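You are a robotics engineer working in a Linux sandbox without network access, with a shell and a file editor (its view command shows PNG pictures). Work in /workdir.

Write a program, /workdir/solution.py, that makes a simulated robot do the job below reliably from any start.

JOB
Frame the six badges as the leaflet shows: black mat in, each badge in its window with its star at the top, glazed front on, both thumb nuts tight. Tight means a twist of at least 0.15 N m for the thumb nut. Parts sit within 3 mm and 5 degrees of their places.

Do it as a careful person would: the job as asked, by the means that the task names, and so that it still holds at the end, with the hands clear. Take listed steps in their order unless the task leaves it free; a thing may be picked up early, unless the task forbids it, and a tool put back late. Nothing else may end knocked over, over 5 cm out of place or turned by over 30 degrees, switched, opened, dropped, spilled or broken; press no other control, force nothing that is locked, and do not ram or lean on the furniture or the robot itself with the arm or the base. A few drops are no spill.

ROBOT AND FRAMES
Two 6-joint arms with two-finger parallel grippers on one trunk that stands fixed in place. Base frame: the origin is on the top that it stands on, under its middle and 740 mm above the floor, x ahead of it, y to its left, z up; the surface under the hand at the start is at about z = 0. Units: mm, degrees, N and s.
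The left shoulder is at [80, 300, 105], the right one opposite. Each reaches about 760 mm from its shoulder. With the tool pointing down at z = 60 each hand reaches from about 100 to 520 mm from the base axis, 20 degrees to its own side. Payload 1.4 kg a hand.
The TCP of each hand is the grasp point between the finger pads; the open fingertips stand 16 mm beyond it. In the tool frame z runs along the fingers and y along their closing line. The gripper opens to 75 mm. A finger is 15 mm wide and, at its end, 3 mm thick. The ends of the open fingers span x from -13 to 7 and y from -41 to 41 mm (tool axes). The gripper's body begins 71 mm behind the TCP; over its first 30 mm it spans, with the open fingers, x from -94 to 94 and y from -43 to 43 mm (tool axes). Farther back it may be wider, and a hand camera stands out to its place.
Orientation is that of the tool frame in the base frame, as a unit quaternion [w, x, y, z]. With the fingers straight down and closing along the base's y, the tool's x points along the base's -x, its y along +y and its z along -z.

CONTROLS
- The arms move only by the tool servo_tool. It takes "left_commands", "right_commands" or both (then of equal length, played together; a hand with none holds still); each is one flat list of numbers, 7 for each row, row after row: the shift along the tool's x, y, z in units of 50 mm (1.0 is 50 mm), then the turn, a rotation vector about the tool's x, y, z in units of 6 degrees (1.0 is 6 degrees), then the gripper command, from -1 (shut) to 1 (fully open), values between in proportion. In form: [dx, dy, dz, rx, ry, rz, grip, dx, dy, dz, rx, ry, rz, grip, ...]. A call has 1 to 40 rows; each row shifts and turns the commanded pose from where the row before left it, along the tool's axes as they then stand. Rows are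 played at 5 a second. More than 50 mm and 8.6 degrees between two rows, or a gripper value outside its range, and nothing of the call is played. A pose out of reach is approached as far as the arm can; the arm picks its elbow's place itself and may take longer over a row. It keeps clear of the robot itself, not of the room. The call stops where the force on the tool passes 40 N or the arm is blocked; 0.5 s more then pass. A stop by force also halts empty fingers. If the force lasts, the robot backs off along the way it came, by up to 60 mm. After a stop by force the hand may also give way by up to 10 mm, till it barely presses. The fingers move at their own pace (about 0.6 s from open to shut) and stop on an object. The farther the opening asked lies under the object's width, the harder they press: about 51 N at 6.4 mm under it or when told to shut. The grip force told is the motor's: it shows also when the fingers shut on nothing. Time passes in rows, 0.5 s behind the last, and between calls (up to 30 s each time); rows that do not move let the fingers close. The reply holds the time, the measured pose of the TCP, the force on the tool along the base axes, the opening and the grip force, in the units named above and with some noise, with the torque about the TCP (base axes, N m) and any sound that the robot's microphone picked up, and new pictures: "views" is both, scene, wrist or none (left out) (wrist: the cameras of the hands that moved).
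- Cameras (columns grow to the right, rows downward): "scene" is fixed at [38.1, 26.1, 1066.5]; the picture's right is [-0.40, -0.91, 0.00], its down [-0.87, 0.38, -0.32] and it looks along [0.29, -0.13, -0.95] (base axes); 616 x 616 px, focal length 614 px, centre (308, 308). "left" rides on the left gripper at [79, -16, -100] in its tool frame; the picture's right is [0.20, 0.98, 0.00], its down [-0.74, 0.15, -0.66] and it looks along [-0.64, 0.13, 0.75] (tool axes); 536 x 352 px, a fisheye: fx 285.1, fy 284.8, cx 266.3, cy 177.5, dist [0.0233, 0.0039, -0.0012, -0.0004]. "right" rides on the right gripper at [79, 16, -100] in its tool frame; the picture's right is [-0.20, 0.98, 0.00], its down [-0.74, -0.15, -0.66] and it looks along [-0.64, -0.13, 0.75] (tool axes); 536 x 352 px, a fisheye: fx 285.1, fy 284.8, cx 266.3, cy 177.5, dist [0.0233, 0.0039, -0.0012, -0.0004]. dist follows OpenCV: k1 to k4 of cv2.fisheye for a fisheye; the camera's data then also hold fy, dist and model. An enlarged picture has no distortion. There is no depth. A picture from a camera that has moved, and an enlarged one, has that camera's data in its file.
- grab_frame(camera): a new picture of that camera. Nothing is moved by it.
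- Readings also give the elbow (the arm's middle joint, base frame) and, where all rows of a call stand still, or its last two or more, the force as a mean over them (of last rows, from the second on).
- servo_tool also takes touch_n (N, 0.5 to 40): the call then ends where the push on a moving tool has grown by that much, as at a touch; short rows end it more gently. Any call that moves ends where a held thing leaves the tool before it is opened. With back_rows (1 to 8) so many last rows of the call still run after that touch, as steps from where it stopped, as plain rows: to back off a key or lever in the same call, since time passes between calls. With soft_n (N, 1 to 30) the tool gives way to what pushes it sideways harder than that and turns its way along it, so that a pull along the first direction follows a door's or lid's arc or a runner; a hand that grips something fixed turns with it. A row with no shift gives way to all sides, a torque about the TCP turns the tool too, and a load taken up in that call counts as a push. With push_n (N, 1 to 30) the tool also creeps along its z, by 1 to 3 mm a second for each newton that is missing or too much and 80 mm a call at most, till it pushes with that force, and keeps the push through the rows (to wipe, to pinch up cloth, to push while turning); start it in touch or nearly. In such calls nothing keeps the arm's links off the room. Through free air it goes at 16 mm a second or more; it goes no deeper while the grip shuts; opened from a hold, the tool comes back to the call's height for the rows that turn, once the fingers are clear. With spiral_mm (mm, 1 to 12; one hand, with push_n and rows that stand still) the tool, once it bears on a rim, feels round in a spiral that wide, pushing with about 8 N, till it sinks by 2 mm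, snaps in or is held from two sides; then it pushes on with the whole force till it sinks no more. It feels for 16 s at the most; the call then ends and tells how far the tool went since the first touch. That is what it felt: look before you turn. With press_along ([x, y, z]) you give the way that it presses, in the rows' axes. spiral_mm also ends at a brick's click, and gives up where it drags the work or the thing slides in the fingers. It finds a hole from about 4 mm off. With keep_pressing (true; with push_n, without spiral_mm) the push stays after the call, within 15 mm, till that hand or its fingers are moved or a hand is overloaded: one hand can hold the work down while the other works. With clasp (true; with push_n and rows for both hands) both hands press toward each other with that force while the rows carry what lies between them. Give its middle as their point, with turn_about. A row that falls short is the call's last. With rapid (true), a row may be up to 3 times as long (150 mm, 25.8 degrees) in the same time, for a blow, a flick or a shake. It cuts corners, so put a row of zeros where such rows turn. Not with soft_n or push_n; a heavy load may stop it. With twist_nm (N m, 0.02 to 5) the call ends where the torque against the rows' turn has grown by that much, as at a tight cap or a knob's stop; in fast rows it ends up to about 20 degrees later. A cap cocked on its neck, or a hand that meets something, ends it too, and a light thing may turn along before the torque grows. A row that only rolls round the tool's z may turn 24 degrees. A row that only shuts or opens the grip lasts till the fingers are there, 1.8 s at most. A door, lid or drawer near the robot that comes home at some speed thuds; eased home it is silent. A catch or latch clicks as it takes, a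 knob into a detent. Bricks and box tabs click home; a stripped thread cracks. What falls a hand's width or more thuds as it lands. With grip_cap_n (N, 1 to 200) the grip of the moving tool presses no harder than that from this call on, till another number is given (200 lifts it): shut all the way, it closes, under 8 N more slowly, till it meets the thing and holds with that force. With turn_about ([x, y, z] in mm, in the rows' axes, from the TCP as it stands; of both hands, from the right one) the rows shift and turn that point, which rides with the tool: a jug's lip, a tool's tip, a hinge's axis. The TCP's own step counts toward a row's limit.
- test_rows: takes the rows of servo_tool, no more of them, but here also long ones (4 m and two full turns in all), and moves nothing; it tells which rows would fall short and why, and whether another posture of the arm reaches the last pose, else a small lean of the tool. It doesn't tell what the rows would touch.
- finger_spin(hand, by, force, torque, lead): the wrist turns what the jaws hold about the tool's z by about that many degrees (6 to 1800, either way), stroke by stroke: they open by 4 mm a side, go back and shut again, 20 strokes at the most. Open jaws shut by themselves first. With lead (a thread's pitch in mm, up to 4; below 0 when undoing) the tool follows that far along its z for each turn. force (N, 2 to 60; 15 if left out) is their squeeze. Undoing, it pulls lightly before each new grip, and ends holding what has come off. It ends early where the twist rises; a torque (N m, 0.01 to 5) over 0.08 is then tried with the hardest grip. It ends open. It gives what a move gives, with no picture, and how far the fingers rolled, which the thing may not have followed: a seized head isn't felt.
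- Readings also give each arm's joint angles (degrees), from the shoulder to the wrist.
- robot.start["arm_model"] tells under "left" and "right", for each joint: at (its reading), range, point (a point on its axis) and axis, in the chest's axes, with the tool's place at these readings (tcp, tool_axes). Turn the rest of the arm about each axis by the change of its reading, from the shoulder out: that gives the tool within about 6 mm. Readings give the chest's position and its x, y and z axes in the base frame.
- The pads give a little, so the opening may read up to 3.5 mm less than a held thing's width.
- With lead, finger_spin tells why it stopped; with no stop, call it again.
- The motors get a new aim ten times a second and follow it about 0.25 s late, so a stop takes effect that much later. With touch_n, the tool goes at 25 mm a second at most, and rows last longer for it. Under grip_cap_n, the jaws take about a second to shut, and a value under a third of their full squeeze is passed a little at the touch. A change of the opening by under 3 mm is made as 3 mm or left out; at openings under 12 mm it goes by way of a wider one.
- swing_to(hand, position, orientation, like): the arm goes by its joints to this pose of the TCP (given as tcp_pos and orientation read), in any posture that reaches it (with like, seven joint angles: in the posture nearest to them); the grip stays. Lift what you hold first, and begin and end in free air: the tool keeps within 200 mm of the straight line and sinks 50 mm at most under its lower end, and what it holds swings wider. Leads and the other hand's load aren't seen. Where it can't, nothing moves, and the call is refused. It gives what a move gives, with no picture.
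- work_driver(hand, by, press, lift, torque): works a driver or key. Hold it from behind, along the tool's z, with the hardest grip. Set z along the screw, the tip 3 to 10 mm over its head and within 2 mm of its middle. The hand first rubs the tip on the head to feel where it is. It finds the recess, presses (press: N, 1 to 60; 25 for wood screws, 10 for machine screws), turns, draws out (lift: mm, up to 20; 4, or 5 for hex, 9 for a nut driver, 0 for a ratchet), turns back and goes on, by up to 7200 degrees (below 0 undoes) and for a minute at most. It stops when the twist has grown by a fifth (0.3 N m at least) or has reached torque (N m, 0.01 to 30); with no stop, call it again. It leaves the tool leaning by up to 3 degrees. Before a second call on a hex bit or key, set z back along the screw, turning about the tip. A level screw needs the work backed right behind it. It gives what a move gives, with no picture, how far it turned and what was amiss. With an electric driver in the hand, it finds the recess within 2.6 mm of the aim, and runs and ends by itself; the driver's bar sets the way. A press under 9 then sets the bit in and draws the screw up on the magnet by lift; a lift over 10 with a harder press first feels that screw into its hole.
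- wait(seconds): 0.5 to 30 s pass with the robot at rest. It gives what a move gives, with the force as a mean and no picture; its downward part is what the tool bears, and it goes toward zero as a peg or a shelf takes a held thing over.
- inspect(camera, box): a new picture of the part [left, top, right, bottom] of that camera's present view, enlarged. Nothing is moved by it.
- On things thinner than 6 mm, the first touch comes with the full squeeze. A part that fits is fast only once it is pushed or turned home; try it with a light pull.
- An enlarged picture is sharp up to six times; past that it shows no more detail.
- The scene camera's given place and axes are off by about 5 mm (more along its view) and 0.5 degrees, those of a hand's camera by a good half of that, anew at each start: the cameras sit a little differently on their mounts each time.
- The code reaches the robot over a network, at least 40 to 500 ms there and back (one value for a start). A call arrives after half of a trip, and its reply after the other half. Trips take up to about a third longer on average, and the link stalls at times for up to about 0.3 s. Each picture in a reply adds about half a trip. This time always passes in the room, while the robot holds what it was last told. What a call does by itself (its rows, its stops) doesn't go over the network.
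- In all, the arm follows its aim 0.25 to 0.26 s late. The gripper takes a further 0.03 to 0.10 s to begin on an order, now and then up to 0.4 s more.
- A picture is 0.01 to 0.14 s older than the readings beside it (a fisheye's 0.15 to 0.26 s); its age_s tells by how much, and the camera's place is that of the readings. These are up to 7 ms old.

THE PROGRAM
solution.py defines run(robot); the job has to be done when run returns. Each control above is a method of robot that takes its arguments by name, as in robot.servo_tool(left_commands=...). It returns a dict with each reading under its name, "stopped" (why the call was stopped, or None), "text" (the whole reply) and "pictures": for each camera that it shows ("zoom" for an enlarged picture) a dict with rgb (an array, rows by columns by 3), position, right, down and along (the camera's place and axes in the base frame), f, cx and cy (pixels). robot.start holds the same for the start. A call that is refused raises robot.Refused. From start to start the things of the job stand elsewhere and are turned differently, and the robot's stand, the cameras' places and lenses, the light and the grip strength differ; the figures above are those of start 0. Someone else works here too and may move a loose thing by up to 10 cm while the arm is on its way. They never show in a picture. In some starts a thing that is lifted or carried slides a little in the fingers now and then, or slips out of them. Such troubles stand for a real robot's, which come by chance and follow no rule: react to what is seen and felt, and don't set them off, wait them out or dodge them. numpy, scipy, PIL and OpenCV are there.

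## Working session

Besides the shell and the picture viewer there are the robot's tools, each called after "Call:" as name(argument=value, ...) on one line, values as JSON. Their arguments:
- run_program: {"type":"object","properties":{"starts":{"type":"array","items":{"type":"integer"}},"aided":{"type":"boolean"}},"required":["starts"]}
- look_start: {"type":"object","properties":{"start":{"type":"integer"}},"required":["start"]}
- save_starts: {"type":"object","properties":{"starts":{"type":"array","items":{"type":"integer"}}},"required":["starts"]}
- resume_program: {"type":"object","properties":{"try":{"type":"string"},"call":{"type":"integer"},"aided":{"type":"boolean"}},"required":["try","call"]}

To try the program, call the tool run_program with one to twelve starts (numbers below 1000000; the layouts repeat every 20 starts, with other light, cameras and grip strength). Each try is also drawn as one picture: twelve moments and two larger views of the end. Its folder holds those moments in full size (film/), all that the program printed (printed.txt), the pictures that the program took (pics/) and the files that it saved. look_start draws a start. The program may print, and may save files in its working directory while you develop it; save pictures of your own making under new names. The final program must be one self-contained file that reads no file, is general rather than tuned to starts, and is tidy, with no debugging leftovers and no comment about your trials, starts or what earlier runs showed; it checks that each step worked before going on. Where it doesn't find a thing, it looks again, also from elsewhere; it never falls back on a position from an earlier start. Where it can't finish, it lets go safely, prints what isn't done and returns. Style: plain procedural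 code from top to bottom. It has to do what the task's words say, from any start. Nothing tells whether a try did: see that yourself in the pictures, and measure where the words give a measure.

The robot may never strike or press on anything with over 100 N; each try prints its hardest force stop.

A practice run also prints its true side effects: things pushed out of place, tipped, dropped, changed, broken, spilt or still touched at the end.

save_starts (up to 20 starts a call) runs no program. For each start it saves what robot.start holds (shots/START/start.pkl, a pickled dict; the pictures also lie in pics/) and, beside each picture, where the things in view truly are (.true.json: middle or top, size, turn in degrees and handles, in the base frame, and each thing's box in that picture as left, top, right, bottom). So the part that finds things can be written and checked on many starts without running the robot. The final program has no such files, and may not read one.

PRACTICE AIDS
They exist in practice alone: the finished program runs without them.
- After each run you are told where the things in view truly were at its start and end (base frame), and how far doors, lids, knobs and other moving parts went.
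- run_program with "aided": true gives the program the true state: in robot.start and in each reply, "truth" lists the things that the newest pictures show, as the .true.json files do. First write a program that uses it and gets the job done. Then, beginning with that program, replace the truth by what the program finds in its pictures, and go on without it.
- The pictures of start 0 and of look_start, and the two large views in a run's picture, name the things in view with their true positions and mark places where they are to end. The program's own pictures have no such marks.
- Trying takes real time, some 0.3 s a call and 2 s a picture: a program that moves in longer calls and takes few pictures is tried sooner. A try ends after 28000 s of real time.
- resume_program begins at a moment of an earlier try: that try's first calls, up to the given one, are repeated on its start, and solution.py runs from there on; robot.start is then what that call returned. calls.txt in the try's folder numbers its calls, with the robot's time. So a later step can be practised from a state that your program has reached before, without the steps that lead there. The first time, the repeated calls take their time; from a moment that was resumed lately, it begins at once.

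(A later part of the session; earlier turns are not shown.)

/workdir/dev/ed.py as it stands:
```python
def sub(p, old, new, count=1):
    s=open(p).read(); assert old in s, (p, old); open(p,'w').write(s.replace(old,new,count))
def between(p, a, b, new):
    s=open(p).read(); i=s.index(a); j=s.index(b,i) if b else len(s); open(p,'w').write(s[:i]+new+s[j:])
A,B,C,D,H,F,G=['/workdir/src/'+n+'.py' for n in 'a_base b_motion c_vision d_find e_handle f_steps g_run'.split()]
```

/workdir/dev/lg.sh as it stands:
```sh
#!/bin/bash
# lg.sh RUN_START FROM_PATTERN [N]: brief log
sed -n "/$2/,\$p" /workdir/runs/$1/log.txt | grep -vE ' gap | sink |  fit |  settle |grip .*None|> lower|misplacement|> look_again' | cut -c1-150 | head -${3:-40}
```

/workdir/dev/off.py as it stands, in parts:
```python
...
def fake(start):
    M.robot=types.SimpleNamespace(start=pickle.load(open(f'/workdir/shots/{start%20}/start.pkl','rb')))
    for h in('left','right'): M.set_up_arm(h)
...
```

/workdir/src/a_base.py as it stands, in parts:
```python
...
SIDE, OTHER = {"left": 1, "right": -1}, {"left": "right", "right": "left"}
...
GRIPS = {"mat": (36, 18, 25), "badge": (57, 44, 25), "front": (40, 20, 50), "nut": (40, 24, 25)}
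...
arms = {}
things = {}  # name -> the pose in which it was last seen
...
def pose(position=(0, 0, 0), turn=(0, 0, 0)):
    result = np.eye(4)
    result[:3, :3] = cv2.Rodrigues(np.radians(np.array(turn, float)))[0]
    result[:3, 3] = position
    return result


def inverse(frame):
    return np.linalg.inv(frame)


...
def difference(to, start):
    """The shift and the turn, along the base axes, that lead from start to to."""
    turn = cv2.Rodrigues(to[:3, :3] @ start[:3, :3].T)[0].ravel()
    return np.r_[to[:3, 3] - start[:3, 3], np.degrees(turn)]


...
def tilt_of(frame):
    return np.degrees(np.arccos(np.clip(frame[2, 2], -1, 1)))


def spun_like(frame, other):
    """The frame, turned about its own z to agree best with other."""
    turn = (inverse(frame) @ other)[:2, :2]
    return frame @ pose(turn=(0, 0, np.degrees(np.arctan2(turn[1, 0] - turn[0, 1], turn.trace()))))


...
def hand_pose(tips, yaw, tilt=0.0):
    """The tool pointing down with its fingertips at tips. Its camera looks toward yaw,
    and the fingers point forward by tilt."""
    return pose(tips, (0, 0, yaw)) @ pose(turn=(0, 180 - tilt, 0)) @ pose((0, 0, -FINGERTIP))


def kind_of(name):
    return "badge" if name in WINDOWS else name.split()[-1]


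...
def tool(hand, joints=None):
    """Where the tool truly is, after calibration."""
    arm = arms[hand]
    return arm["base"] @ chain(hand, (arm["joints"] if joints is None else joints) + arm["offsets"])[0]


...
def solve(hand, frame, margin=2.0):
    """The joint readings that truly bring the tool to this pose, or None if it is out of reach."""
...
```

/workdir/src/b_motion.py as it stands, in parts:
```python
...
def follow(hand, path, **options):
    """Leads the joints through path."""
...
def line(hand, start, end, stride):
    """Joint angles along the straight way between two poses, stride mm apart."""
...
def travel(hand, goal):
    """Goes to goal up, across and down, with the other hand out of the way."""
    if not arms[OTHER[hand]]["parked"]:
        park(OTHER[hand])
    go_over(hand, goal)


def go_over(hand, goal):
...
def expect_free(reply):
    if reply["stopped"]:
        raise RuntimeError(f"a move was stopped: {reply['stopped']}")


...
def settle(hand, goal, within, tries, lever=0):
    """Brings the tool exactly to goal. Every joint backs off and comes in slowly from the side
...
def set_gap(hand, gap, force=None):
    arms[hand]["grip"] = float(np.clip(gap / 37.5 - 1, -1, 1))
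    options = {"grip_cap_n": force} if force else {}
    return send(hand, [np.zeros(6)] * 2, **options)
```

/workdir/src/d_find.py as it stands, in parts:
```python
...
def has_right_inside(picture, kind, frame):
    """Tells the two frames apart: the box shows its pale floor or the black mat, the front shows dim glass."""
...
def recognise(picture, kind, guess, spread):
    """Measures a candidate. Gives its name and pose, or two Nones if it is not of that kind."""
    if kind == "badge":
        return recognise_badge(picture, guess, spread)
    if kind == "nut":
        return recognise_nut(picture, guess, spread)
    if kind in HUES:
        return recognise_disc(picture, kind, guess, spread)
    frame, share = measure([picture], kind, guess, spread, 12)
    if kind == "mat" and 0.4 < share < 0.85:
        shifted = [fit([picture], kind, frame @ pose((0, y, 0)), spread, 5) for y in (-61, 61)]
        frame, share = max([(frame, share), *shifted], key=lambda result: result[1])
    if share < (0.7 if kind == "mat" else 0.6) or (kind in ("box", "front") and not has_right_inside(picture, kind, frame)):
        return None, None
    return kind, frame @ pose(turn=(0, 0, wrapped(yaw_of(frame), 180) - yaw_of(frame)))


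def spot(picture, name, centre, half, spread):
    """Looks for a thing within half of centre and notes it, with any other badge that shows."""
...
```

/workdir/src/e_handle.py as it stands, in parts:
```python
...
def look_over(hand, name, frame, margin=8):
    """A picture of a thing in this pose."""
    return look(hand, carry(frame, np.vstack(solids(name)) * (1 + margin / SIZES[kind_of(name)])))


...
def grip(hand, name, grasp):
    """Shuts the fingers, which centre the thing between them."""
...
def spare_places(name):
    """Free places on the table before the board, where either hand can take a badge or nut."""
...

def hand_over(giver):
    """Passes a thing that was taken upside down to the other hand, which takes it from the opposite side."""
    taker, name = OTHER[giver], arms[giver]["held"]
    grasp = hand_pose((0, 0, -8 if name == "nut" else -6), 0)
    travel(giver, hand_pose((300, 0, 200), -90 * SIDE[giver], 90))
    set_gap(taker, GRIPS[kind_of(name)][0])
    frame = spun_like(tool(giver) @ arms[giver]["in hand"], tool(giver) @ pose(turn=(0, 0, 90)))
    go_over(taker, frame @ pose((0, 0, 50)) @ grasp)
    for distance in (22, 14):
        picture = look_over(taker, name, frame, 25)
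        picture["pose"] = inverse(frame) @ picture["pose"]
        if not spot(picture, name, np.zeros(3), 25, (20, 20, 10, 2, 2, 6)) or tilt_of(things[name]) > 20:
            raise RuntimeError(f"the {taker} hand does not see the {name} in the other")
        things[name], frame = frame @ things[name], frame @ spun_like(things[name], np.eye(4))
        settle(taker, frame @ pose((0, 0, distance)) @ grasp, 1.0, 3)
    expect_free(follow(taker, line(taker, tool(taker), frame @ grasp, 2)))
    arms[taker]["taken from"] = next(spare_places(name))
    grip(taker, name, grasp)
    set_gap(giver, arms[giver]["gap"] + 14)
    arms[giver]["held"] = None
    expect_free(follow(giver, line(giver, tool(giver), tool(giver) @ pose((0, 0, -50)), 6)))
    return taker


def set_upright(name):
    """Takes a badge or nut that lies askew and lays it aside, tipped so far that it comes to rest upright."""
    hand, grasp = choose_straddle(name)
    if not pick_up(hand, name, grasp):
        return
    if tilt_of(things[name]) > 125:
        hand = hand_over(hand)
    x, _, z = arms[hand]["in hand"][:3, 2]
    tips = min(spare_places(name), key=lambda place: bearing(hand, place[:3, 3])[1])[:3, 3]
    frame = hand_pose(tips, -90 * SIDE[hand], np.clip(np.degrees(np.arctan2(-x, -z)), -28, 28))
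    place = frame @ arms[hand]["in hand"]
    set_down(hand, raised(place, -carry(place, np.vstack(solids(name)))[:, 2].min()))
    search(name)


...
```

View /workdir/runs/027_start60/film.png

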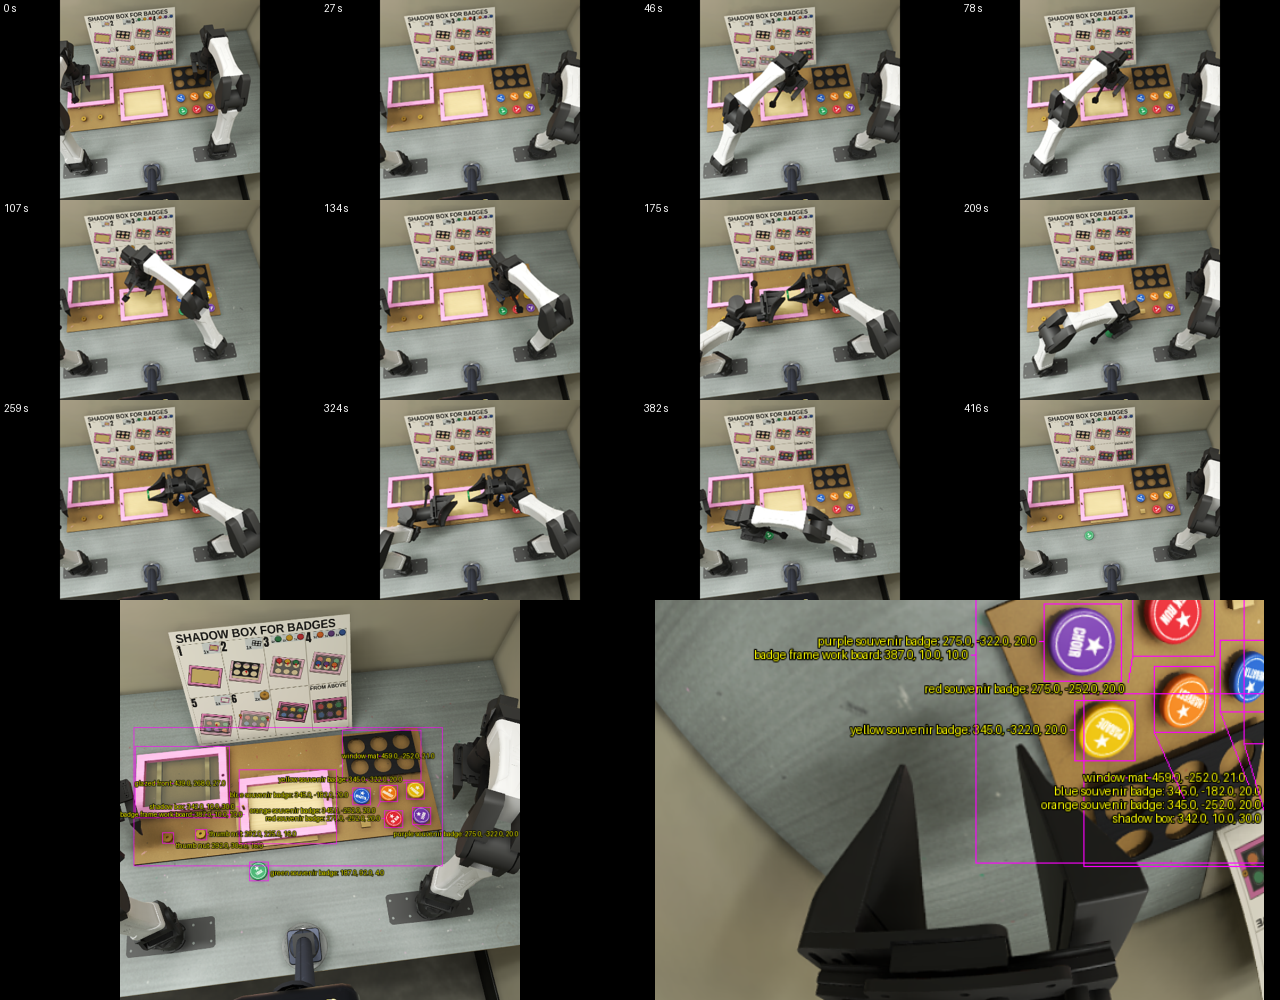

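```bash
cd /workdir && cat dev/off.py | head -80; cat dev/t19.py | head -30
```

```text
"offline helpers: loads the program's parts"
import sys,os,glob,pickle,types,json,time
import numpy as np, cv2
from PIL import Image
np.set_printoptions(linewidth=200,suppress=True,precision=2)
M=types.ModuleType('M')
for f in sorted(glob.glob('/workdir/src/[a-z]_*.py')): exec(compile(open(f).read(),f,'exec'),M.__dict__)
globals().update({k:v for k,v in M.__dict__.items() if not k.startswith('__') and k!='robot'})
def fake(start):
    M.robot=types.SimpleNamespace(start=pickle.load(open(f'/workdir/shots/{start%20}/start.pkl','rb')))
    for h in('left','right'): M.set_up_arm(h)
def oldlog(run):
    "pictures of the early experiments"
    out={}; fake(int(run.split('start')[1]))
    for e in pickle.load(open(run+'/log.pkl','rb')):
        p=dict(e['pic']); p['rgb']=np.array(Image.open(f"{run}/{e['name']}.png").convert('RGB'))
        if 'dist' in p: continue
        p['pose']=camera_pose(p); p['free']=np.pad(np.ones(np.array(p['rgb'].shape[:2])-8,np.float32),4)
        p['colour']=cv2.GaussianBlur(p['rgb'].astype(np.float32),(0,0),.7); p['cam']=h=e['cam']
        if h!='scene':
            p['gap']=e['read'][h+'_finger_gap']; p['tool']=p['pose']@inverse(arms[h]['mount']); cover(p,p['tool'],gripper_solids(p['gap']))
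            p['joints']=unchain(h,p['tool'],np.array(e['read'][h+'_joint angles'])[JOINTS])
        out[e['name']]=p
    return out
def draw(p,items=(),scale=1,mask=True,label=None):
    im=cv2.resize(p['rgb'],None,fx=scale,fy=scale,interpolation=cv2.INTER_CUBIC)
    if mask:
        m=cv2.resize(p['free'],None,fx=scale,fy=scale,interpolation=cv2.INTER_NEAREST).astype(np.uint8)
        im[cv2.morphologyEx(m,cv2.MORPH_GRADIENT,np.ones((2,2),np.uint8))>0]=(0,255,255)
    for it in items:
        shape,T=it[:2]; col=it[2] if len(it)>2 else (0,255,0)
        e=outline(shape,carry(inverse(T),p['pose'][:3,3])); u,d=project(p,carry(T,e[:,:3]))
        for a in (u+.5)*scale-.5:
            if np.abs(a).max()<1e4: cv2.circle(im,(int(round(a[0])),int(round(a[1]))),1,col,-1)
    if label: cv2.putText(im,label,(4,16),0,.5,(0,0,0),3); cv2.putText(im,label,(4,16),0,.5,(255,255,255),1)
    return im
def sheet(ims,cols=3,out='/workdir/tmp/a.png',width=1620):
    w=max(i.shape[1] for i in ims); h=max(i.shape[0] for i in ims); rows=(len(ims)+cols-1)//cols
    m=np.zeros((h*rows,w*cols,3),np.uint8)
    for k,i in enumerate(ims): m[(k//cols)*h:(k//cols)*h+i.shape[0],(k%cols)*w:(k%cols)*w+i.shape[1]]=i
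    if m.shape[1]>width: m=cv2.resize(m,None,fx=width/m.shape[1],fy=width/m.shape[1],interpolation=cv2.INTER_AREA)
    Image.fromarray(m).save(out)
def six(T): return np.r_[T[:3,3],difference(T,levelled(T))[3:5],yaw_of(T)]
def bundle(views,shape,model,x0,reach=1.0):
    "views: (picture, pose); model(x, eye) -> edges. Fits the shape's parameters with all poses free."
    x=np.array(x0,float); Ts=[T for _,T in views]
    for it in range(4):
        A=[];b=[];res=[]
        for i,(p,_) in enumerate(views):
            T=Ts[i]; eye=carry(inverse(T),p['pose'][:3,3]); e=model(x,eye)
            pl,n,sh,c=find_edges(p,marking(p['colour'],shape),carry(T,e[:,:3]),e[:,3:]@T[:3,:3].T,reach if it<2 else reach/2); ok=sh&(c>.1)
            f=lambda d,x:((project(p,carry(moved(T,d[:3],d[3:]),model(x,eye)[ok,:3]))[0]-pl[ok])*n[ok]).sum(1)
            d=least_squares(lambda d:np.r_[f(d,x),d*.05],np.zeros(6),loss='cauchy',f_scale=.4).x; r=f(d,x); w=1/np.sqrt(1+(r/.4)**2)
            Jd=np.array([(f(d+k*1e-3,x)-r)/1e-3 for k in np.eye(6)]).T*w[:,None]; Jx=np.array([(f(d,x+k*1e-3)-r)/1e-3 for k in np.eye(len(x))]).T*w[:,None]
            Jx=Jx-Jd@np.linalg.solve(Jd.T@Jd+.0025*np.eye(6),Jd.T@Jx); A.append(Jx); b.append(r*w); res.append(r); Ts[i]=moved(T,d[:3],d[3:])
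        A=np.vstack(A); b=np.concatenate(b); H=A.T@A+1e-2*np.eye(len(x)); x=x-np.linalg.solve(H,A.T@b)
        print(x,'+-',np.sqrt(np.diag(np.linalg.inv(H)))*.5,'med res',np.median(np.abs(np.concatenate(res))).round(3))
    return x,Ts
def rundir(r):
    r=str(r); return r if os.path.isdir(r) else sorted(glob.glob(f'/workdir/runs/{r}*' if '_' not in r else '/workdir/runs/'+r.replace('_','_start') if 'start' not in r else '/workdir/runs/'+r))[-1]
def pic(r,i):
    d=rundir(r); p=pickle.load(open(f'{d}/p{i:03d}.pkl','rb')); p['rgb']=np.array(Image.open(f'{d}/p{i:03d}.png').convert('RGB'))
    p['free']=np.pad(np.ones(np.array(p['rgb'].shape[:2])-8,np.float32),4); p['colour']=cv2.GaussianBlur(p['rgb'].astype(np.float32),(0,0),.7)
    seats.update(p.get('seats',{}))
    if p['arm']: cover(p,p['tool'],gripper_solids(p['arm']['gap']))
    return p
def fits(r):
    out=[]
    with open(rundir(r)+'/fits.pkl','rb') as f:
        while True:
            try: out.append(pickle.load(f))
            except EOFError: return out
def fitpics(r,F):
    P=[pic(r,i) for i in F['ids']]
    for p,m in zip(P,F['free'] or []): p['free']=np.unpackbits(m).reshape(p['free'].shape).astype(np.float32)
    return P
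from off import *
# IK check with the new guess
fake(0); rng=np.random.default_rng(0)
for h in SIDE:
    bad=n=0
    for _ in range(600):
        q=np.array([rng.uniform(-80,80),rng.uniform(-10,80),rng.uniform(35,150),rng.uniform(-60,84),rng.uniform(20,160),rng.uniform(-112,112)])
        T=tool(h,q)
        if not 10<T[2,3]<300 or bearing(h,carry(T,(0,0,-180)))[1]<140 or T[2,2]>.15: continue
        r=solve(h,T); n+=1; bad+= r is None or np.abs(r-q).max()>.5
    print(h,n,bad)
raise SystemExit
D=[e for e in pickle.load(open('/workdir/tmp/faces.pkl','rb')) if e['sh'].mean()>.5]; R=[]
for e in D[::2]:
    M.face=lambda *a:(e['c'].astype(np.float32),e['sh']); n,t,m=M.read_badge(None,None); R.append((n==e['name'],abs(wrapped(t-e['true'])),m))
R=np.array(R); print((R[:,0]==0).sum(),(R[:,1]>12).sum(),np.percentile(R[:,2],(0,1,5,50)))
M.face=face
ims=[]
for r,i,name,c,half in (('023_25',61,'orange',(287,4,22),110),('023_25',62,'orange',(287,4,22),40),('023_25',63,'orange',(287,4,22),110),('023_32',79,'nut',(285,347,22),25),('025_23',79,'nut',(350,230,22),60),('023_32',81,'nut',(285,269,22),25)):
    p=pic(r,i); things.clear(); t=time.time(); ok=spot(p,name,np.array(c,float),half,[20,20,6,1.5,1.5,6]); T=things.get(name)
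    print(r,i,ok,None if T is None else (T[:3,3],tilt_of(T).round()),f'{time.time()-t:.1f}s', None if T is None else fit([p],name,T,(2,2,2,2,2,2),1)[1])
    ims.append(draw(p,[(name,T)] if ok else []))
sheet(ims,3)
```

```bash
cd /workdir && for s in 61 62 63 65 66 67 68 69 70 71; do echo "=== $s"; dev/lg.sh 027_start$s 'SCENARIO' 22 | grep -vE 'checkpoint|find_box|spot .* box|> fetch'; done
```

```text
=== 61
[ 82  206s] SCENARIO 1 test flip
[ 86  216s] TRUTH blue souvenir badge [273.0, -144.0, 13.0] yaw 155.0 tilt 180
[ 89  222s] > set_upright blue
[ 89  222s]   choose_straddle blue -> right [  1.6   -0.03 -16.73  -0.13  -7.47  74.08]
[ 89  222s] > pick_up right blue [  1.6   -0.03 -16.73  -0.13  -7.47  74.08]
[ 93  232s]   spot 25 blue True [ 266.25 -165.18    3.65  176.11   -0.28   -0.18]
[ 97  241s] > grip right blue [ -0.21   2.01 -16.68   6.81  -1.3   73.47]
[ 99  244s] > hand_over right
[101  252s] XX hand_over the left hand cannot reach [300.  63. 192.]
[102  254s] > set_down right [ 266.62 -165.18    3.88   61.9  -162.03  -69.06]
[113  280s] > set_upright blue
[113  280s]   choose_straddle blue -> right [  0.25   1.38 -16.93   6.32  -1.16  64.58]
[113  280s] > pick_up right blue [  0.25   1.38 -16.93   6.32  -1.16  64.58]
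=== 62
[ 59  159s] SCENARIO 2 the right hand cannot reach [ 343. -113.  153.]
[ 60  161s] > set_down right [ 261.39 -208.27   21.74   -0.6     0.35   32.45]
[ 69  178s] TRUTH red souvenir badge [274.0, -202.0, 20.0] yaw -55.0 tilt 0
[ 71  183s]   choose_grasp red [375.43 110.65  21.32   0.11   0.19  -3.16] False -> None
[ 71  183s] > relay red
[ 71  183s]   choose_grasp red [189.12   0.     8.     0.     0.     0.  ] True -> right [ -0.     0.    10.3  173.87 -46.59 165.  ]
[ 71  183s] > pick_up right red [ -0.     0.    10.3  173.87 -46.59 165.  ]
[ 75  198s]   spot 22 red True [ 260.92 -208.03   21.56   -0.52    0.39   32.14]
[ 79  208s] > grip right red [ -0.     0.    10.3  173.87 -46.59 165.  ]
[ 81  212s] > set_down right [189.12   0.     8.     0.     0.    80.48]
[ 90  233s]   choose_grasp red [375.43 110.65  21.32   0.11   0.19  -3.16] False -> left [  0.     0.    10.3  127.28 127.28  45.  ]
[ 90  233s] > pick_up left red [  0.     0.    10.3  127.28 127.28  45.  ]
[ 94  245s]   spot 24 red True [189.43  -1.81   7.92  -0.08   0.28  80.15]
[ 98  255s] > grip left red [  0.     0.    10.3  127.28 127.28  45.  ]
[100  259s]   fetch red [375.43 110.65  21.32   0.11   0.19  -3.16] -> left
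[100  259s] FETCHED left
[101  259s] TRUTH red souvenir badge [192.0, 1.0, 20.0] yaw -7.0 tilt 0
=== 63
[ 63  163s] SCENARIO 3 test drop
[ 68  173s] TRUTH orange souvenir badge [360.0, 21.0, 18.0] yaw -40.0 tilt 13
[ 70  177s]   choose_grasp orange [304.62 103.4   21.92   0.13   0.16  -3.43] False -> left [  -0.      0.     10.3    46.59 -173.87  105.  ]
[ 70  177s] > pick_up left orange [  -0.      0.     10.3    46.59 -173.87  105.  ]
[ 73  182s]   spot 22 orange True [353.82  18.61  20.8   12.52  -0.7   45.02]
[ 73  182s]   choose_grasp orange [304.62 103.4   21.92   0.13   0.16  -3.43] False -> left [  -0.     -0.     10.3   173.87   46.59 -165.  ]
[ 73  182s] > pick_up left orange [  -0.     -0.     10.3   173.87   46.59 -165.  ]
[ 76  190s]   spot 23 orange True [351.19  20.23  20.47  12.74  -0.68  44.97]
[ 80  200s] > grip left orange [  -0.     -0.     10.3   173.87   46.59 -165.  ]
[ 82  204s]   fetch orange [304.62 103.4   21.92   0.13   0.16  -3.43] -> left
[ 82  204s] FETCHED left
[ 83  204s] TRUTH orange souvenir badge [361.0, 20.0, 35.0] yaw -40.0 tilt 13
[ 84  204s] in hand [   0.33    0.07   10.34  173.21   47.29 -164.73]
[ 84  204s] > set_down left [351.28  19.61  20.4   12.89  -0.83  44.99]
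[ 92  218s] TRUTH orange souvenir badge [362.0, 19.0, 17.0] yaw -41.0 tilt 12
[ 92  218s] RESULT True
[ 93  218s] TRUTH orange souvenir badge [362.0, 19.0, 17.0] yaw -41.0 tilt 12
=== 65
[ 61  143s] SCENARIO 5 the left hand cannot reach [339. 328. 160.]
[ 62  145s] > set_down left [281.44 456.11  26.26   1.22  -0.06  -0.31]
[ 70  158s] TRUTH thumb nut [292.0, 375.0, 16.0] yaw -90.0 tilt 0
[ 70  158s] TRUTH thumb nut [292.0, 456.0, 16.0] yaw -90.0 tilt 0
[ 73  162s]   choose_grasp nut [337.38 268.58  56.08   0.19   0.1    0.31] True -> left [  -0.     -0.      7.    155.88   90.   -150.  ]
[ 73  162s] > pick_up left nut [  -0.     -0.      7.    155.88   90.   -150.  ]
[ 76  170s]   spot 23 nut True [281.42 458.26  26.51   1.42  -0.09   1.75]
[ 82  182s] > grip left nut [  -0.     -0.      7.    155.88   90.   -150.  ]
[ 84  186s]   fetch nut [337.38 268.58  56.08   0.19   0.1    0.31] -> left
[ 84  186s] FETCHED left
[ 85  186s] TRUTH thumb nut [292.0, 375.0, 16.0] yaw -90.0 tilt 0
[ 85  186s] TRUTH thumb nut [294.0, 456.0, 32.0] yaw -89.0 tilt 0
[ 86  186s] in hand [  -0.46   -0.07    5.2   155.44   90.61 -149.76]
[ 86  186s] > set_down left [281.71 456.63  25.98   1.28   0.01  -0.83]
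[ 92  196s] TRUTH thumb nut [292.0, 375.0, 16.0] yaw -90.0 tilt 0
[ 92  196s] TRUTH thumb nut [292.0, 455.0, 16.0] yaw -89.0 tilt 0
[ 92  196s] RESULT True
=== 66
[ 69  173s] SCENARIO 6 test drop
[ 74  184s] TRUTH thumb nut [292.0, 225.0, 16.0] yaw -90.0 tilt 0
[ 74  184s] TRUTH thumb nut [337.0, 160.0, 16.0] yaw 180.0 tilt 0
[ 77  190s]   choose_grasp nut [341.52 103.07  54.57  -0.09   0.2   -2.85] True -> left [  -0.     -0.      7.     90.    155.88 -120.  ]
[ 77  190s] > pick_up left nut [  -0.     -0.      7.     90.    155.88 -120.  ]
[ 80  197s]   spot 24 nut True [336.44 150.99  21.66   0.22  -0.55  -0.07]
[ 87  212s] > grip left nut [  -0.     -0.      7.     90.    155.88 -120.  ]
[ 89  215s]   fetch nut [341.52 103.07  54.57  -0.09   0.2   -2.85] -> left
[ 89  215s] FETCHED left
[ 90  215s] TRUTH thumb nut [292.0, 225.0, 16.0] yaw -90.0 tilt 0
[ 90  215s] TRUTH thumb nut [339.0, 158.0, 21.0] yaw -180.0 tilt 0
[ 91  215s] in hand [  -0.02   -0.19   12.77  -90.01 -155.76 -120.02]
[ 91  215s] > set_down left [335.61 148.69  21.66   0.41  -0.38 -90.  ]
[ 99  230s] TRUTH thumb nut [292.0, 225.0, 16.0] yaw -90.0 tilt 0
[ 99  230s] TRUTH thumb nut [338.0, 160.0, 16.0] yaw -179.0 tilt 0
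[ 99  230s] RESULT True
[100  230s] TRUTH thumb nut [292.0, 225.0, 16.0] yaw -90.0 tilt 0
=== 67
[ 60  150s] SCENARIO 7 the left hand cannot reach [296. 219. 155.]
[ 61  152s] > set_down left [266.82 363.13  23.96   0.24   0.04  -0.43]
[ 70  166s] TRUTH thumb nut [242.0, 275.0, 16.0] yaw -90.0 tilt 0
[ 70  166s] TRUTH thumb nut [242.0, 355.0, 16.0] yaw -90.0 tilt 0
[ 73  172s]   choose_grasp nut [305.3  167.68  55.93  -0.01   0.25  -5.98] True -> left [  -0.     -0.      7.    173.87   46.59 -165.  ]
[ 73  172s] > pick_up left nut [  -0.     -0.      7.    173.87   46.59 -165.  ]
[ 76  180s]   spot 23 nut True [265.81 364.17  24.36   0.55  -0.06  -0.24]
[ 82  193s] > grip left nut [  -0.     -0.      7.    173.87   46.59 -165.  ]
[ 84  198s]   fetch nut [305.3  167.68  55.93  -0.01   0.25  -5.98] -> left
[ 84  198s] FETCHED left
[ 85  198s] TRUTH thumb nut [242.0, 275.0, 16.0] yaw -90.0 tilt 0
[ 85  198s] TRUTH thumb nut [243.0, 355.0, 32.0] yaw -87.0 tilt 1
[ 86  198s] in hand [  -0.81   -0.08    5.82 -173.44  -46.99 -164.84]
[ 86  198s] > set_down left [266.2  362.67  23.7    0.32   0.1   -0.33]
[ 92  208s] TRUTH thumb nut [242.0, 275.0, 16.0] yaw -90.0 tilt 0
[ 92  208s] TRUTH thumb nut [243.0, 354.0, 16.0] yaw -87.0 tilt 0
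[ 92  208s] RESULT True
=== 68
[ 65  162s] SCENARIO 8 test drop
[ 73  178s]   choose_grasp nut [333.93 163.72  55.73   0.06   0.29   0.97] True -> left [ -0.  -0.   7.   0. 180. -90.]
[ 73  178s] > pick_up left nut [ -0.  -0.   7.   0. 180. -90.]
[ 76  185s]   spot 23 nut True [ 206.97   88.32    1.42 -177.21   -5.97    1.97]
[ 76  185s] > set_upright nut
[ 76  185s]   choose_straddle nut -> left [ -0.32   0.99 -17.74   4.26   1.36 152.8 ]
[ 76  185s] > pick_up left nut [ -0.32   0.99 -17.74   4.26   1.36 152.8 ]
[ 79  191s]   spot 24 nut True [ 206.63   88.48    1.06 -174.54  -26.06    8.52]
[ 85  206s] > grip left nut [ -0.69   0.53 -17.75   2.79   2.58 152.69]
[ 87  210s] > hand_over left
[ 91  223s]   spot 27 nut True [ 3.13 -0.7  -2.69 -1.59 -0.22  3.38]
[ 93  229s]   spot 28 nut True [ 0.31 -0.01 -0.33 -0.9   0.5   1.85]
[ 97  241s] > grip right nut [ -0.   0.   8. 180.  -0. 180.]
[100  247s]   hand_over left -> right
[100  247s] > set_down right [193.57 -99.5   14.11  -0.    -0.54  92.03]
[109  273s] > search nut
[112  277s]   spot 29 nut True [ 192.06 -102.15    9.88   -0.58    0.75    0.02]
=== 69
[ 62  158s] SCENARIO 9 test drop
[ 63  160s] !! wait {'seconds': 1.0} | None | ['head pan, tilt: [13.0, 50.9]'] gaps 75.0 0.0
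[ 64  161s] !! servo_tool {} | None | ['head pan, tilt: [13.0, 50.9]'] gaps 75.0 8.0
[ 65  162s] !! servo_tool {} | None | ['head pan, tilt: [13.0, 50.9]'] gaps 75.0 8.0
[ 66  167s] !! servo_tool {} | None | ['head pan, tilt: [13.0, 50.9]'] gaps 75.0 8.0
[ 67  167s] TRUTH window mat [355.0, 102.0, 29.0] yaw -77.0 tilt 0
[ 68  170s] !! servo_tool {} | None | ['head pan, tilt: [13.0, 50.9]'] gaps 75.0 8.0
[ 69  170s] > put_mat
[ 69  170s]   choose_grasp mat [332.71 166.09  17.19  -0.14   0.25   3.31] False -> left [  -0.    0.   10.    0. -180.   90.]
[ 69  170s] > pick_up left mat [  -0.    0.   10.    0. -180.   90.]
[ 70  173s] !! servo_tool {} | None | ['head pan, tilt: [13.0, 50.9]'] gaps 36.0 8.0
[ 71  177s] !! servo_tool {} | None | ['head pan, tilt: [13.0, 50.9]'] gaps 36.0 8.0
[ 72  177s]   spot 22 mat True [350.7  108.98  29.24   0.15   0.12  15.82]
[ 73  181s] !! servo_tool {} | None | ['head pan, tilt: [13.0, 50.9]'] gaps 36.0 8.0
[ 75  183s] !! servo_tool {} | None | ['head pan, tilt: [13.0, 50.9]'] gaps 36.0 8.0
[ 75  183s] > grip left mat [  -0.    0.   10.    0. -180.   90.]
[ 76  185s] !! servo_tool {'grip_cap_n': 25} | None | ['head pan, tilt: [13.0, 50.9]'] gaps 15.4 8.0
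=== 70
[ 63  153s] SCENARIO 10 test drop
[ 68  162s] TRUTH glazed front [439.0, 268.0, 27.0] yaw -90.0 tilt 0
[ 70  166s]   choose_grasp front [348.85  67.09  56.7    5.63  -1.58  10.25] False -> left [ -75.    0.    7.    0. -180.   90.]
[ 70  166s] > pick_up left front [ -75.    0.    7.    0. -180.   90.]
[ 73  170s]   spot 23 front False 
[ 73  170s] > search front
[ 76  176s]   spot 24 front True [347.72  70.75  40.26   6.07  -1.19  10.83]
[ 76  176s]   look_again front -> True
[ 76  176s]   choose_grasp front [348.85  67.09  56.7    5.63  -1.58  10.25] False -> right [-75.  -0.   7.   0. 180. -90.]
[ 76  176s] > pick_up right front [-75.  -0.   7.   0. 180. -90.]
[ 80  187s]   spot 25 front True [350.23  68.83  41.51   5.52  -1.68  10.67]
[ 84  198s] > grip right front [-75.  -0.   7.   0. 180. -90.]
[ 86  201s]   fetch front [348.85  67.09  56.7    5.63  -1.58  10.25] -> right
[ 86  201s] FETCHED right
[ 87  201s] TRUTH glazed front [439.0, 268.0, 27.0] yaw -90.0 tilt 0
[ 88  201s] in hand [  0.95 -74.92   7.22   0.6  179.73 -90.19]
[ 88  201s] > set_down right [350.76  68.73  41.33   5.51  -2.01  10.35]
=== 71
[ 64  158s] SCENARIO 11 test drop
[ 69  167s] TRUTH green souvenir badge [265.0, 49.0, 19.0] yaw -123.0 tilt 180
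[ 71  171s]   choose_grasp green [321.68   6.19  21.44   0.29  -0.18  -0.73] False -> right [  -0.     -0.     10.3   127.28  127.28 -135.  ]
[ 71  171s] > pick_up right green [  -0.     -0.     10.3   127.28  127.28 -135.  ]
[ 75  182s]   spot 23 green True [263.77  56.1   10.88 173.89  -0.5   -0.3 ]
[ 75  182s] > set_upright green
[ 75  182s]   choose_straddle green -> left [  1.67   0.38 -16.58   1.78  -7.86 102.79]
[ 75  182s] > pick_up left green [  1.67   0.38 -16.58   1.78  -7.86 102.79]
[ 79  194s]   spot 24 green True [ 266.06   53.01   11.46 -176.52   -0.22    0.15]
[ 83  203s] > grip left green [ -0.59   1.76 -16.56   6.54  -0.09 102.43]
[ 85  206s] > hand_over left
[ 87  213s] XX hand_over the right hand cannot reach [300. -62. 192.]
[ 88  215s] > set_down left [ 266.48   53.43   11.51  -87.8  -149.86 -120.36]
```

View /workdir/runs/027_start70/film.png

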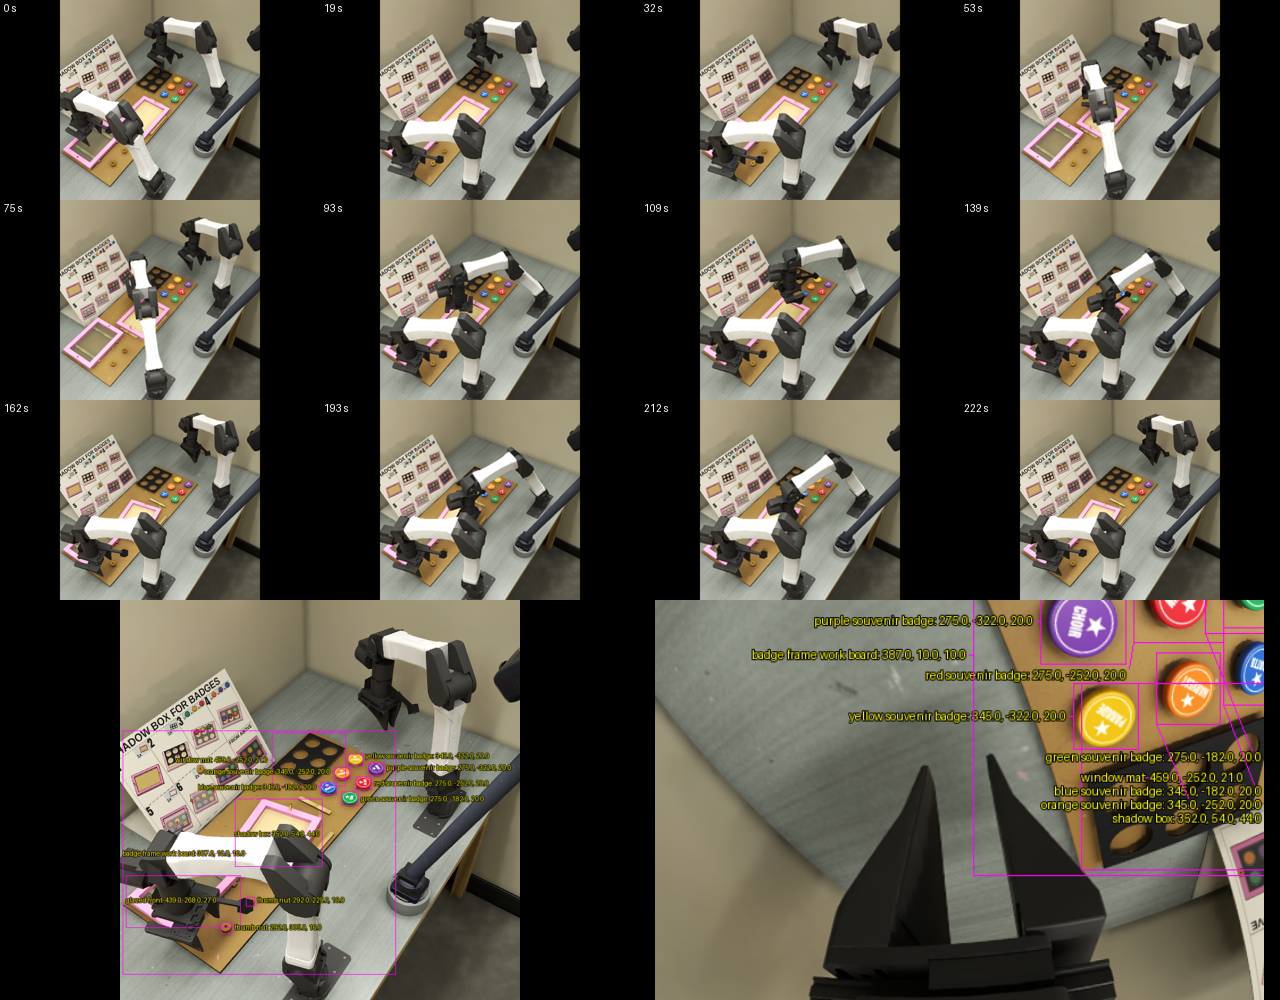

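```bash
cd /workdir/dev && cat > t21.py <<'E'
from off import *
fake(0)
print(arms['left']['range'].T)
for x,z in ((300,200),(360,200),(400,200),(400,160),(440,180),(360,150),(340,250)):
  for skew in (0,):
    g=hand_pose((x,0,z),-90,90)   # left gives
    out=[solve('left',g,-30)]
    frame=spun_like(g@pose((0,0,18)),g@pose(turn=(0,0,90)))
    for s in (90,-90):
        frame=g@pose((0,0,18),(0,0,s))
        out+= [solve('right',frame@pose((0,0,d))@hand_pose((0,0,-6),0),-30) for d in (50,0)]
    print(x,z,*[None if o is None else o.round() for o in out])
E
python3 t21.py
```

```text
[[-148.  -88.    2.  -88.    2. -118.]
 [ 173.  118.  175.   88.  178.  118.]]
300 200 [ 26. -11. 143. -42.  26.  -0.] [ 14.   2. 143. -56.  14.  90.] [ 23.   6. 140. -55.  23.  90.] [ 20. -19. 160. -52.  20. -90.] [ 32. -12. 156. -54.  32. -90.]
360 200 [ 21.   2. 132. -43.  21.  -0.] [ 12.  14. 130. -53.  12.  90.] [ 19.  16. 126. -53.  19.  90.] [ 16.  -3. 149. -56.  16. -90.] [ 25.   0. 145. -56.  25. -90.]
400 200 [ 19.  10. 123. -43.  19.  -0.] [ 11.  21. 120. -51.  11.  90.] [ 18.  23. 116. -50.  18.  90.] [ 14.   5. 141. -56.  14. -90.] [ 22.   8. 137. -55.  22. -90.]
400 160 [ 19.  15. 127. -52.  19.  -0.] [ 11.  27. 122. -59.  11.  90.] [ 18.  29. 119. -58.  18.  90.] [ 14.  13. 144. -67.  14. -90.] [ 22.  16. 140. -66.  22. -90.]
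440 180 [ 17.  19. 115. -45.  17.  -0.] [ 10.  31. 110. -51.  10.  90.] [ 16.  33. 107. -50.  16.  90.] [ 12.  16. 133. -59.  12. -90.] [ 20.  18. 130. -58.  20. -90.]
360 150 [ 21.   9. 137. -57.  21.  -0.] [ 12.  23. 133. -66.  12.  90.] [ 19.  25. 130. -64.  19.  90.] [ 16.   9. 154. -73.  16. -90.] [ 25.  12. 150. -71.  25. -90.]
340 250 [ 23.  -7. 128. -31.  23.  -0.] [ 12.   3. 129. -42.  12.  90.] [ 21.   6. 125. -41.  21.  90.] [ 17. -17. 146. -39.  17. -90.] [ 27. -12. 142. -40.  27. -90.]
```

```bash
cd /workdir && sed -n '/checkpoint ready/,/SCENARIO/p' runs/027_start70/log.txt | cut -c1-170 | head -30; cat dev/show.py; cd dev; python3 show.py 3 027_70 17-22
```

```text
[ 46  114s] == checkpoint ready real 220
[ 46  114s] > search front
[ 48  121s]   spot 17 front False 
[ 49  121s]   fit [18] front [323.44  19.2   27.49  -0.22   0.8   -0.34] d [ 5.5  -9.15 -6.51 -0.2   0.8   1.66] q 0.61
[ 49  121s]   fit [18] front [322.55  20.81  29.24  -0.45   1.01  -0.49] d [ 4.62 -7.54 -4.76 -0.43  1.01  1.51] q 0.60
[ 49  121s]   spot 18 front True [323.44  19.2   27.49  -0.22   0.8   -0.34]
[ 49  121s] > look_again front
[ 51  130s]   fit [19] front [339.88  24.94  26.81  -0.23   0.16  -2.07] d [ 1.44 -0.26 -0.67 -0.23  0.16 -0.07] q 1.00
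[ 51  130s]   spot 19 front True [339.88  24.94  26.81  -0.23   0.16  -2.07]
[ 51  130s]   look_again front -> True
[ 51  130s]   choose_grasp front [341.94  25.35  42.     0.     0.    -2.3 ] False -> right [-75.  -0.   7.   0. 180. -90.]
[ 51  130s] > pick_up right front [-75.  -0.   7.   0. 180. -90.]
[ 52  133s]   gap right 40 -> 39.9 0.1
[ 54  135s]   fit [20] front [341.94  26.93  26.39  -0.18  -0.15  -2.  ] d [ 1.06  0.99 -1.13 -0.18 -0.15 -0.  ] q 0.99
[ 54  135s]   spot 20 front True [341.94  26.93  26.39  -0.18  -0.15  -2.  ]
[ 56  141s]   settle right [266.97  29.57  47.99   6.28 179.73 -92.  ] 1.0 2 -> [ 0.23  0.03 -0.96 -0.09  0.29  0.06]
[ 57  141s]   fit [21] front [340.54  26.44  26.29  -0.27  -0.01  -2.39] d [-1.4  -0.49 -0.1  -0.09  0.14 -0.39] q 0.99
[ 58  144s]   sink right 48.9->33.3 err [-1.05 -1.21  0.71 -0.16  0.01 -0.08] F [ 0.2 -0.1  2.3]
[ 58  144s] > grip right front [-75.  -0.   7.   0. 180. -90.]
[ 59  145s]   gap right 0 -> 19.5 51.8
[ 59  145s]   grip right front [-75.  -0.   7.   0. 180. -90.] -> None
[ 60  147s]   sink right 33.8->47.3 err [ 0.12 -1.34 -1.72 -0.47  0.34 -0.18] F [-0.9 -2.3 -6. ]
[ 62  151s]   gap right 31.5 -> 31.7 0.1
[ 63  153s]   gap right 0 -> 0.0 0.2
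[ 63  153s] SCENARIO 10 test drop
"show.py COLS RUN ids... [RUN ids...]: pictures with their last fits"
from off import *
ims=[]
for a in sys.argv[2:]:
    if '_' in a: r=a; FF=fits(r); continue
    for i in (range(int(a.split('-')[0]),int(a.split('-')[1])+1) if '-' in a else [int(a)]):
        p=pic(r,i); F=[f for f in FF if i in f['ids'] and f['shape']!='ring' and f['free'] is not None]
        if F: p=fitpics(r,F[-1])[F[-1]['ids'].index(i)]
        ims.append(draw(p,[(f['shape'],f['T'],(0,255,0) if f['q']>.55 else (255,0,0)) for f in F],label=f"{r} #{i} {p['cam']} "+' '.join(f"{f['shape']} {f['q']:.2f}" for f in F[:3])))
sheet(ims,int(sys.argv[1]))
```

View /workdir/tmp/a.png

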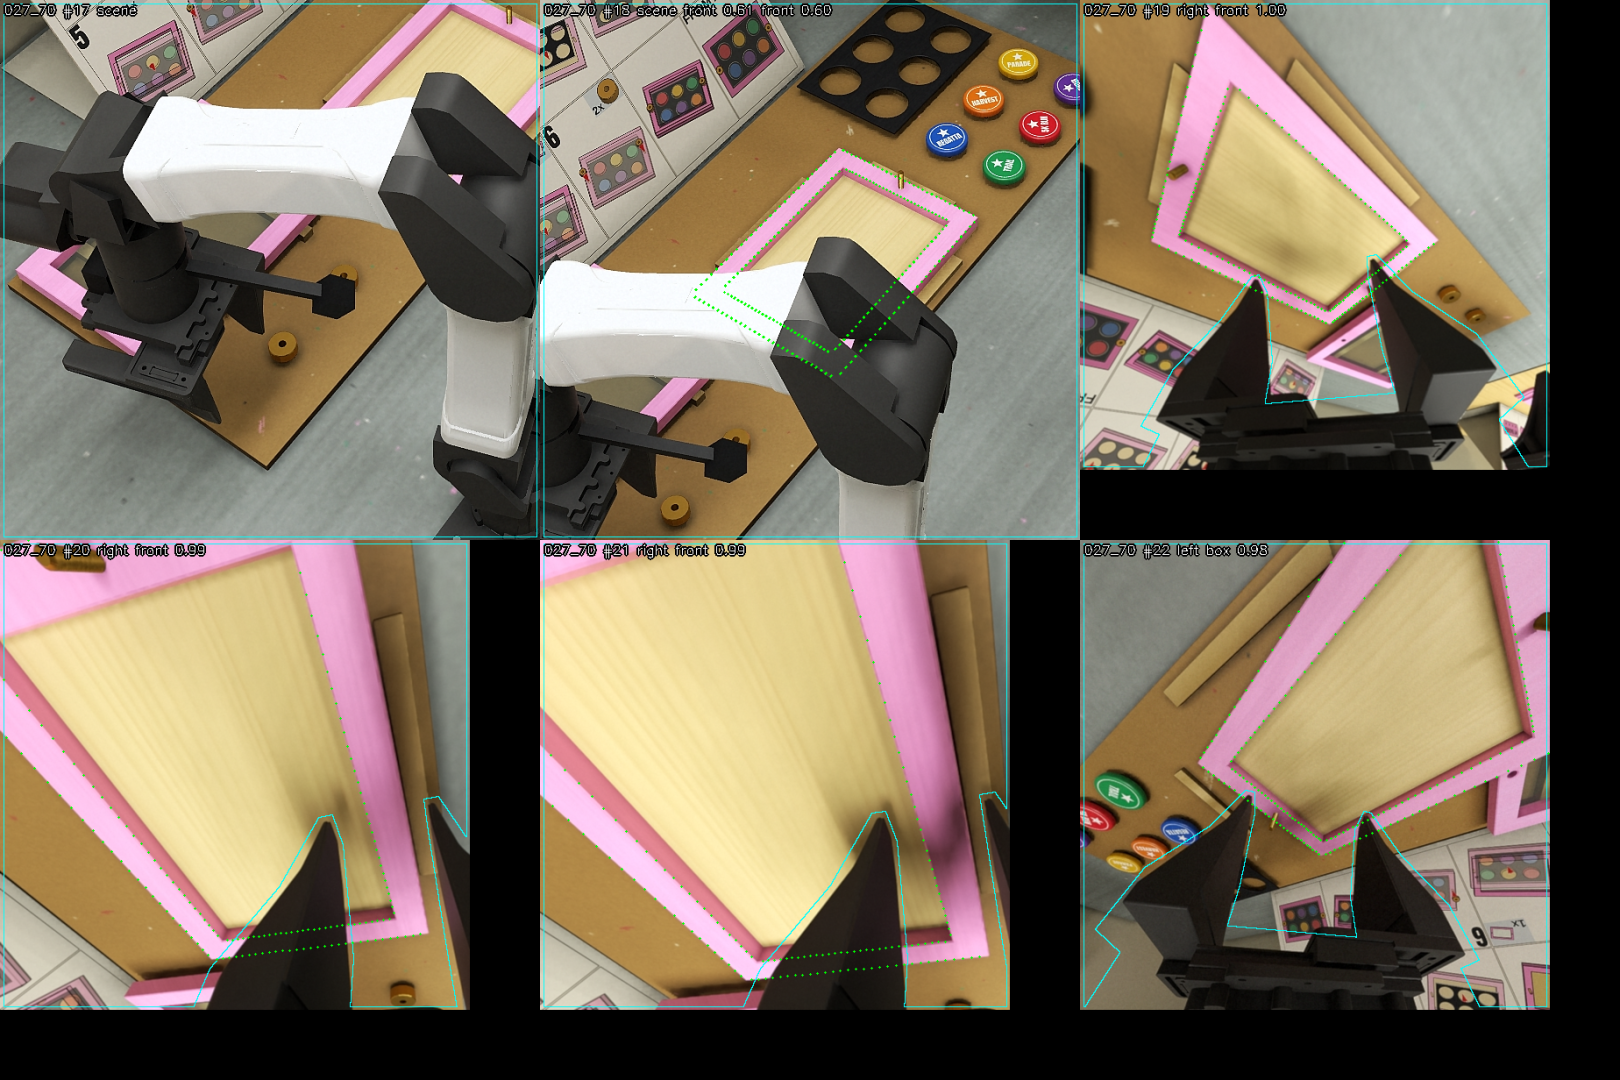

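```bash
cd /workdir && python3 - <<'E'
import sys; sys.path.insert(0,'dev')
from ed import *
sub(D,'''    if share < (0.7 if kind == "mat" else 0.6) or (kind in ("box", "front") and not has_right_inside(picture, kind, frame)):
        return None, None
''','''    if share < (0.7 if kind == "mat" else 0.6) or (kind != "mat" and not has_right_inside(picture, kind, frame)):
        return None, None
    if kind == "front" and np.all(np.abs(difference(frame, things["box"])[:3]) < (20, 20, 8)):
        return None, None
''')
between(H,'def hand_over(','def set_upright','''def hand_over(giver):
    """Passes a thing that was taken upside down to the other hand, which takes it from the opposite side."""
    taker, name, in_hand = OTHER[giver], arms[giver]["held"], arms[giver]["in hand"]
    grasp = hand_pose((0, 0, -8 if name == "nut" else -6), 0)
    meeting = hand_pose((290, 20 * SIDE[giver], 200), -90 * SIDE[giver], 90) @ pose((0, 0, 20))
    travel(giver, meeting @ inverse(spun_like(in_hand, np.eye(4))))
    set_gap(taker, GRIPS[kind_of(name)][0])
    frame = meeting @ pose(turn=(0, 0, 90))
    go_over(taker, frame @ pose((0, 0, 50)) @ grasp)
    for distance in (22, 14):
        picture = look_over(taker, name, frame, 25)
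        picture["pose"] = inverse(frame) @ picture["pose"]
        if not spot(picture, name, np.zeros(3), 25, (20, 20, 10, 2, 2, 6)) or tilt_of(things[name]) > 20:
            raise RuntimeError(f"the {taker} hand does not see the {name} in the other")
        things[name], frame = frame @ things[name], frame @ pose(things[name][:3, 3])
        settle(taker, frame @ pose((0, 0, distance)) @ grasp, 1.0, 3)
    expect_free(follow(taker, line(taker, tool(taker), frame @ grasp, 2)))
    arms[taker]["taken from"] = next(spare_places(name))
    grip(taker, name, grasp)
    set_gap(giver, arms[giver]["gap"] + 14)
    arms[giver]["held"] = None
    expect_free(follow(giver, line(giver, tool(giver), tool(giver) @ pose((0, 0, -50)), 6)))
    return taker


''')
E
cd dev; python3 show.py 3 027_60 24 25 29 30 027_64 25 27 027_68 23 24 28
```

```text
(no output)
```

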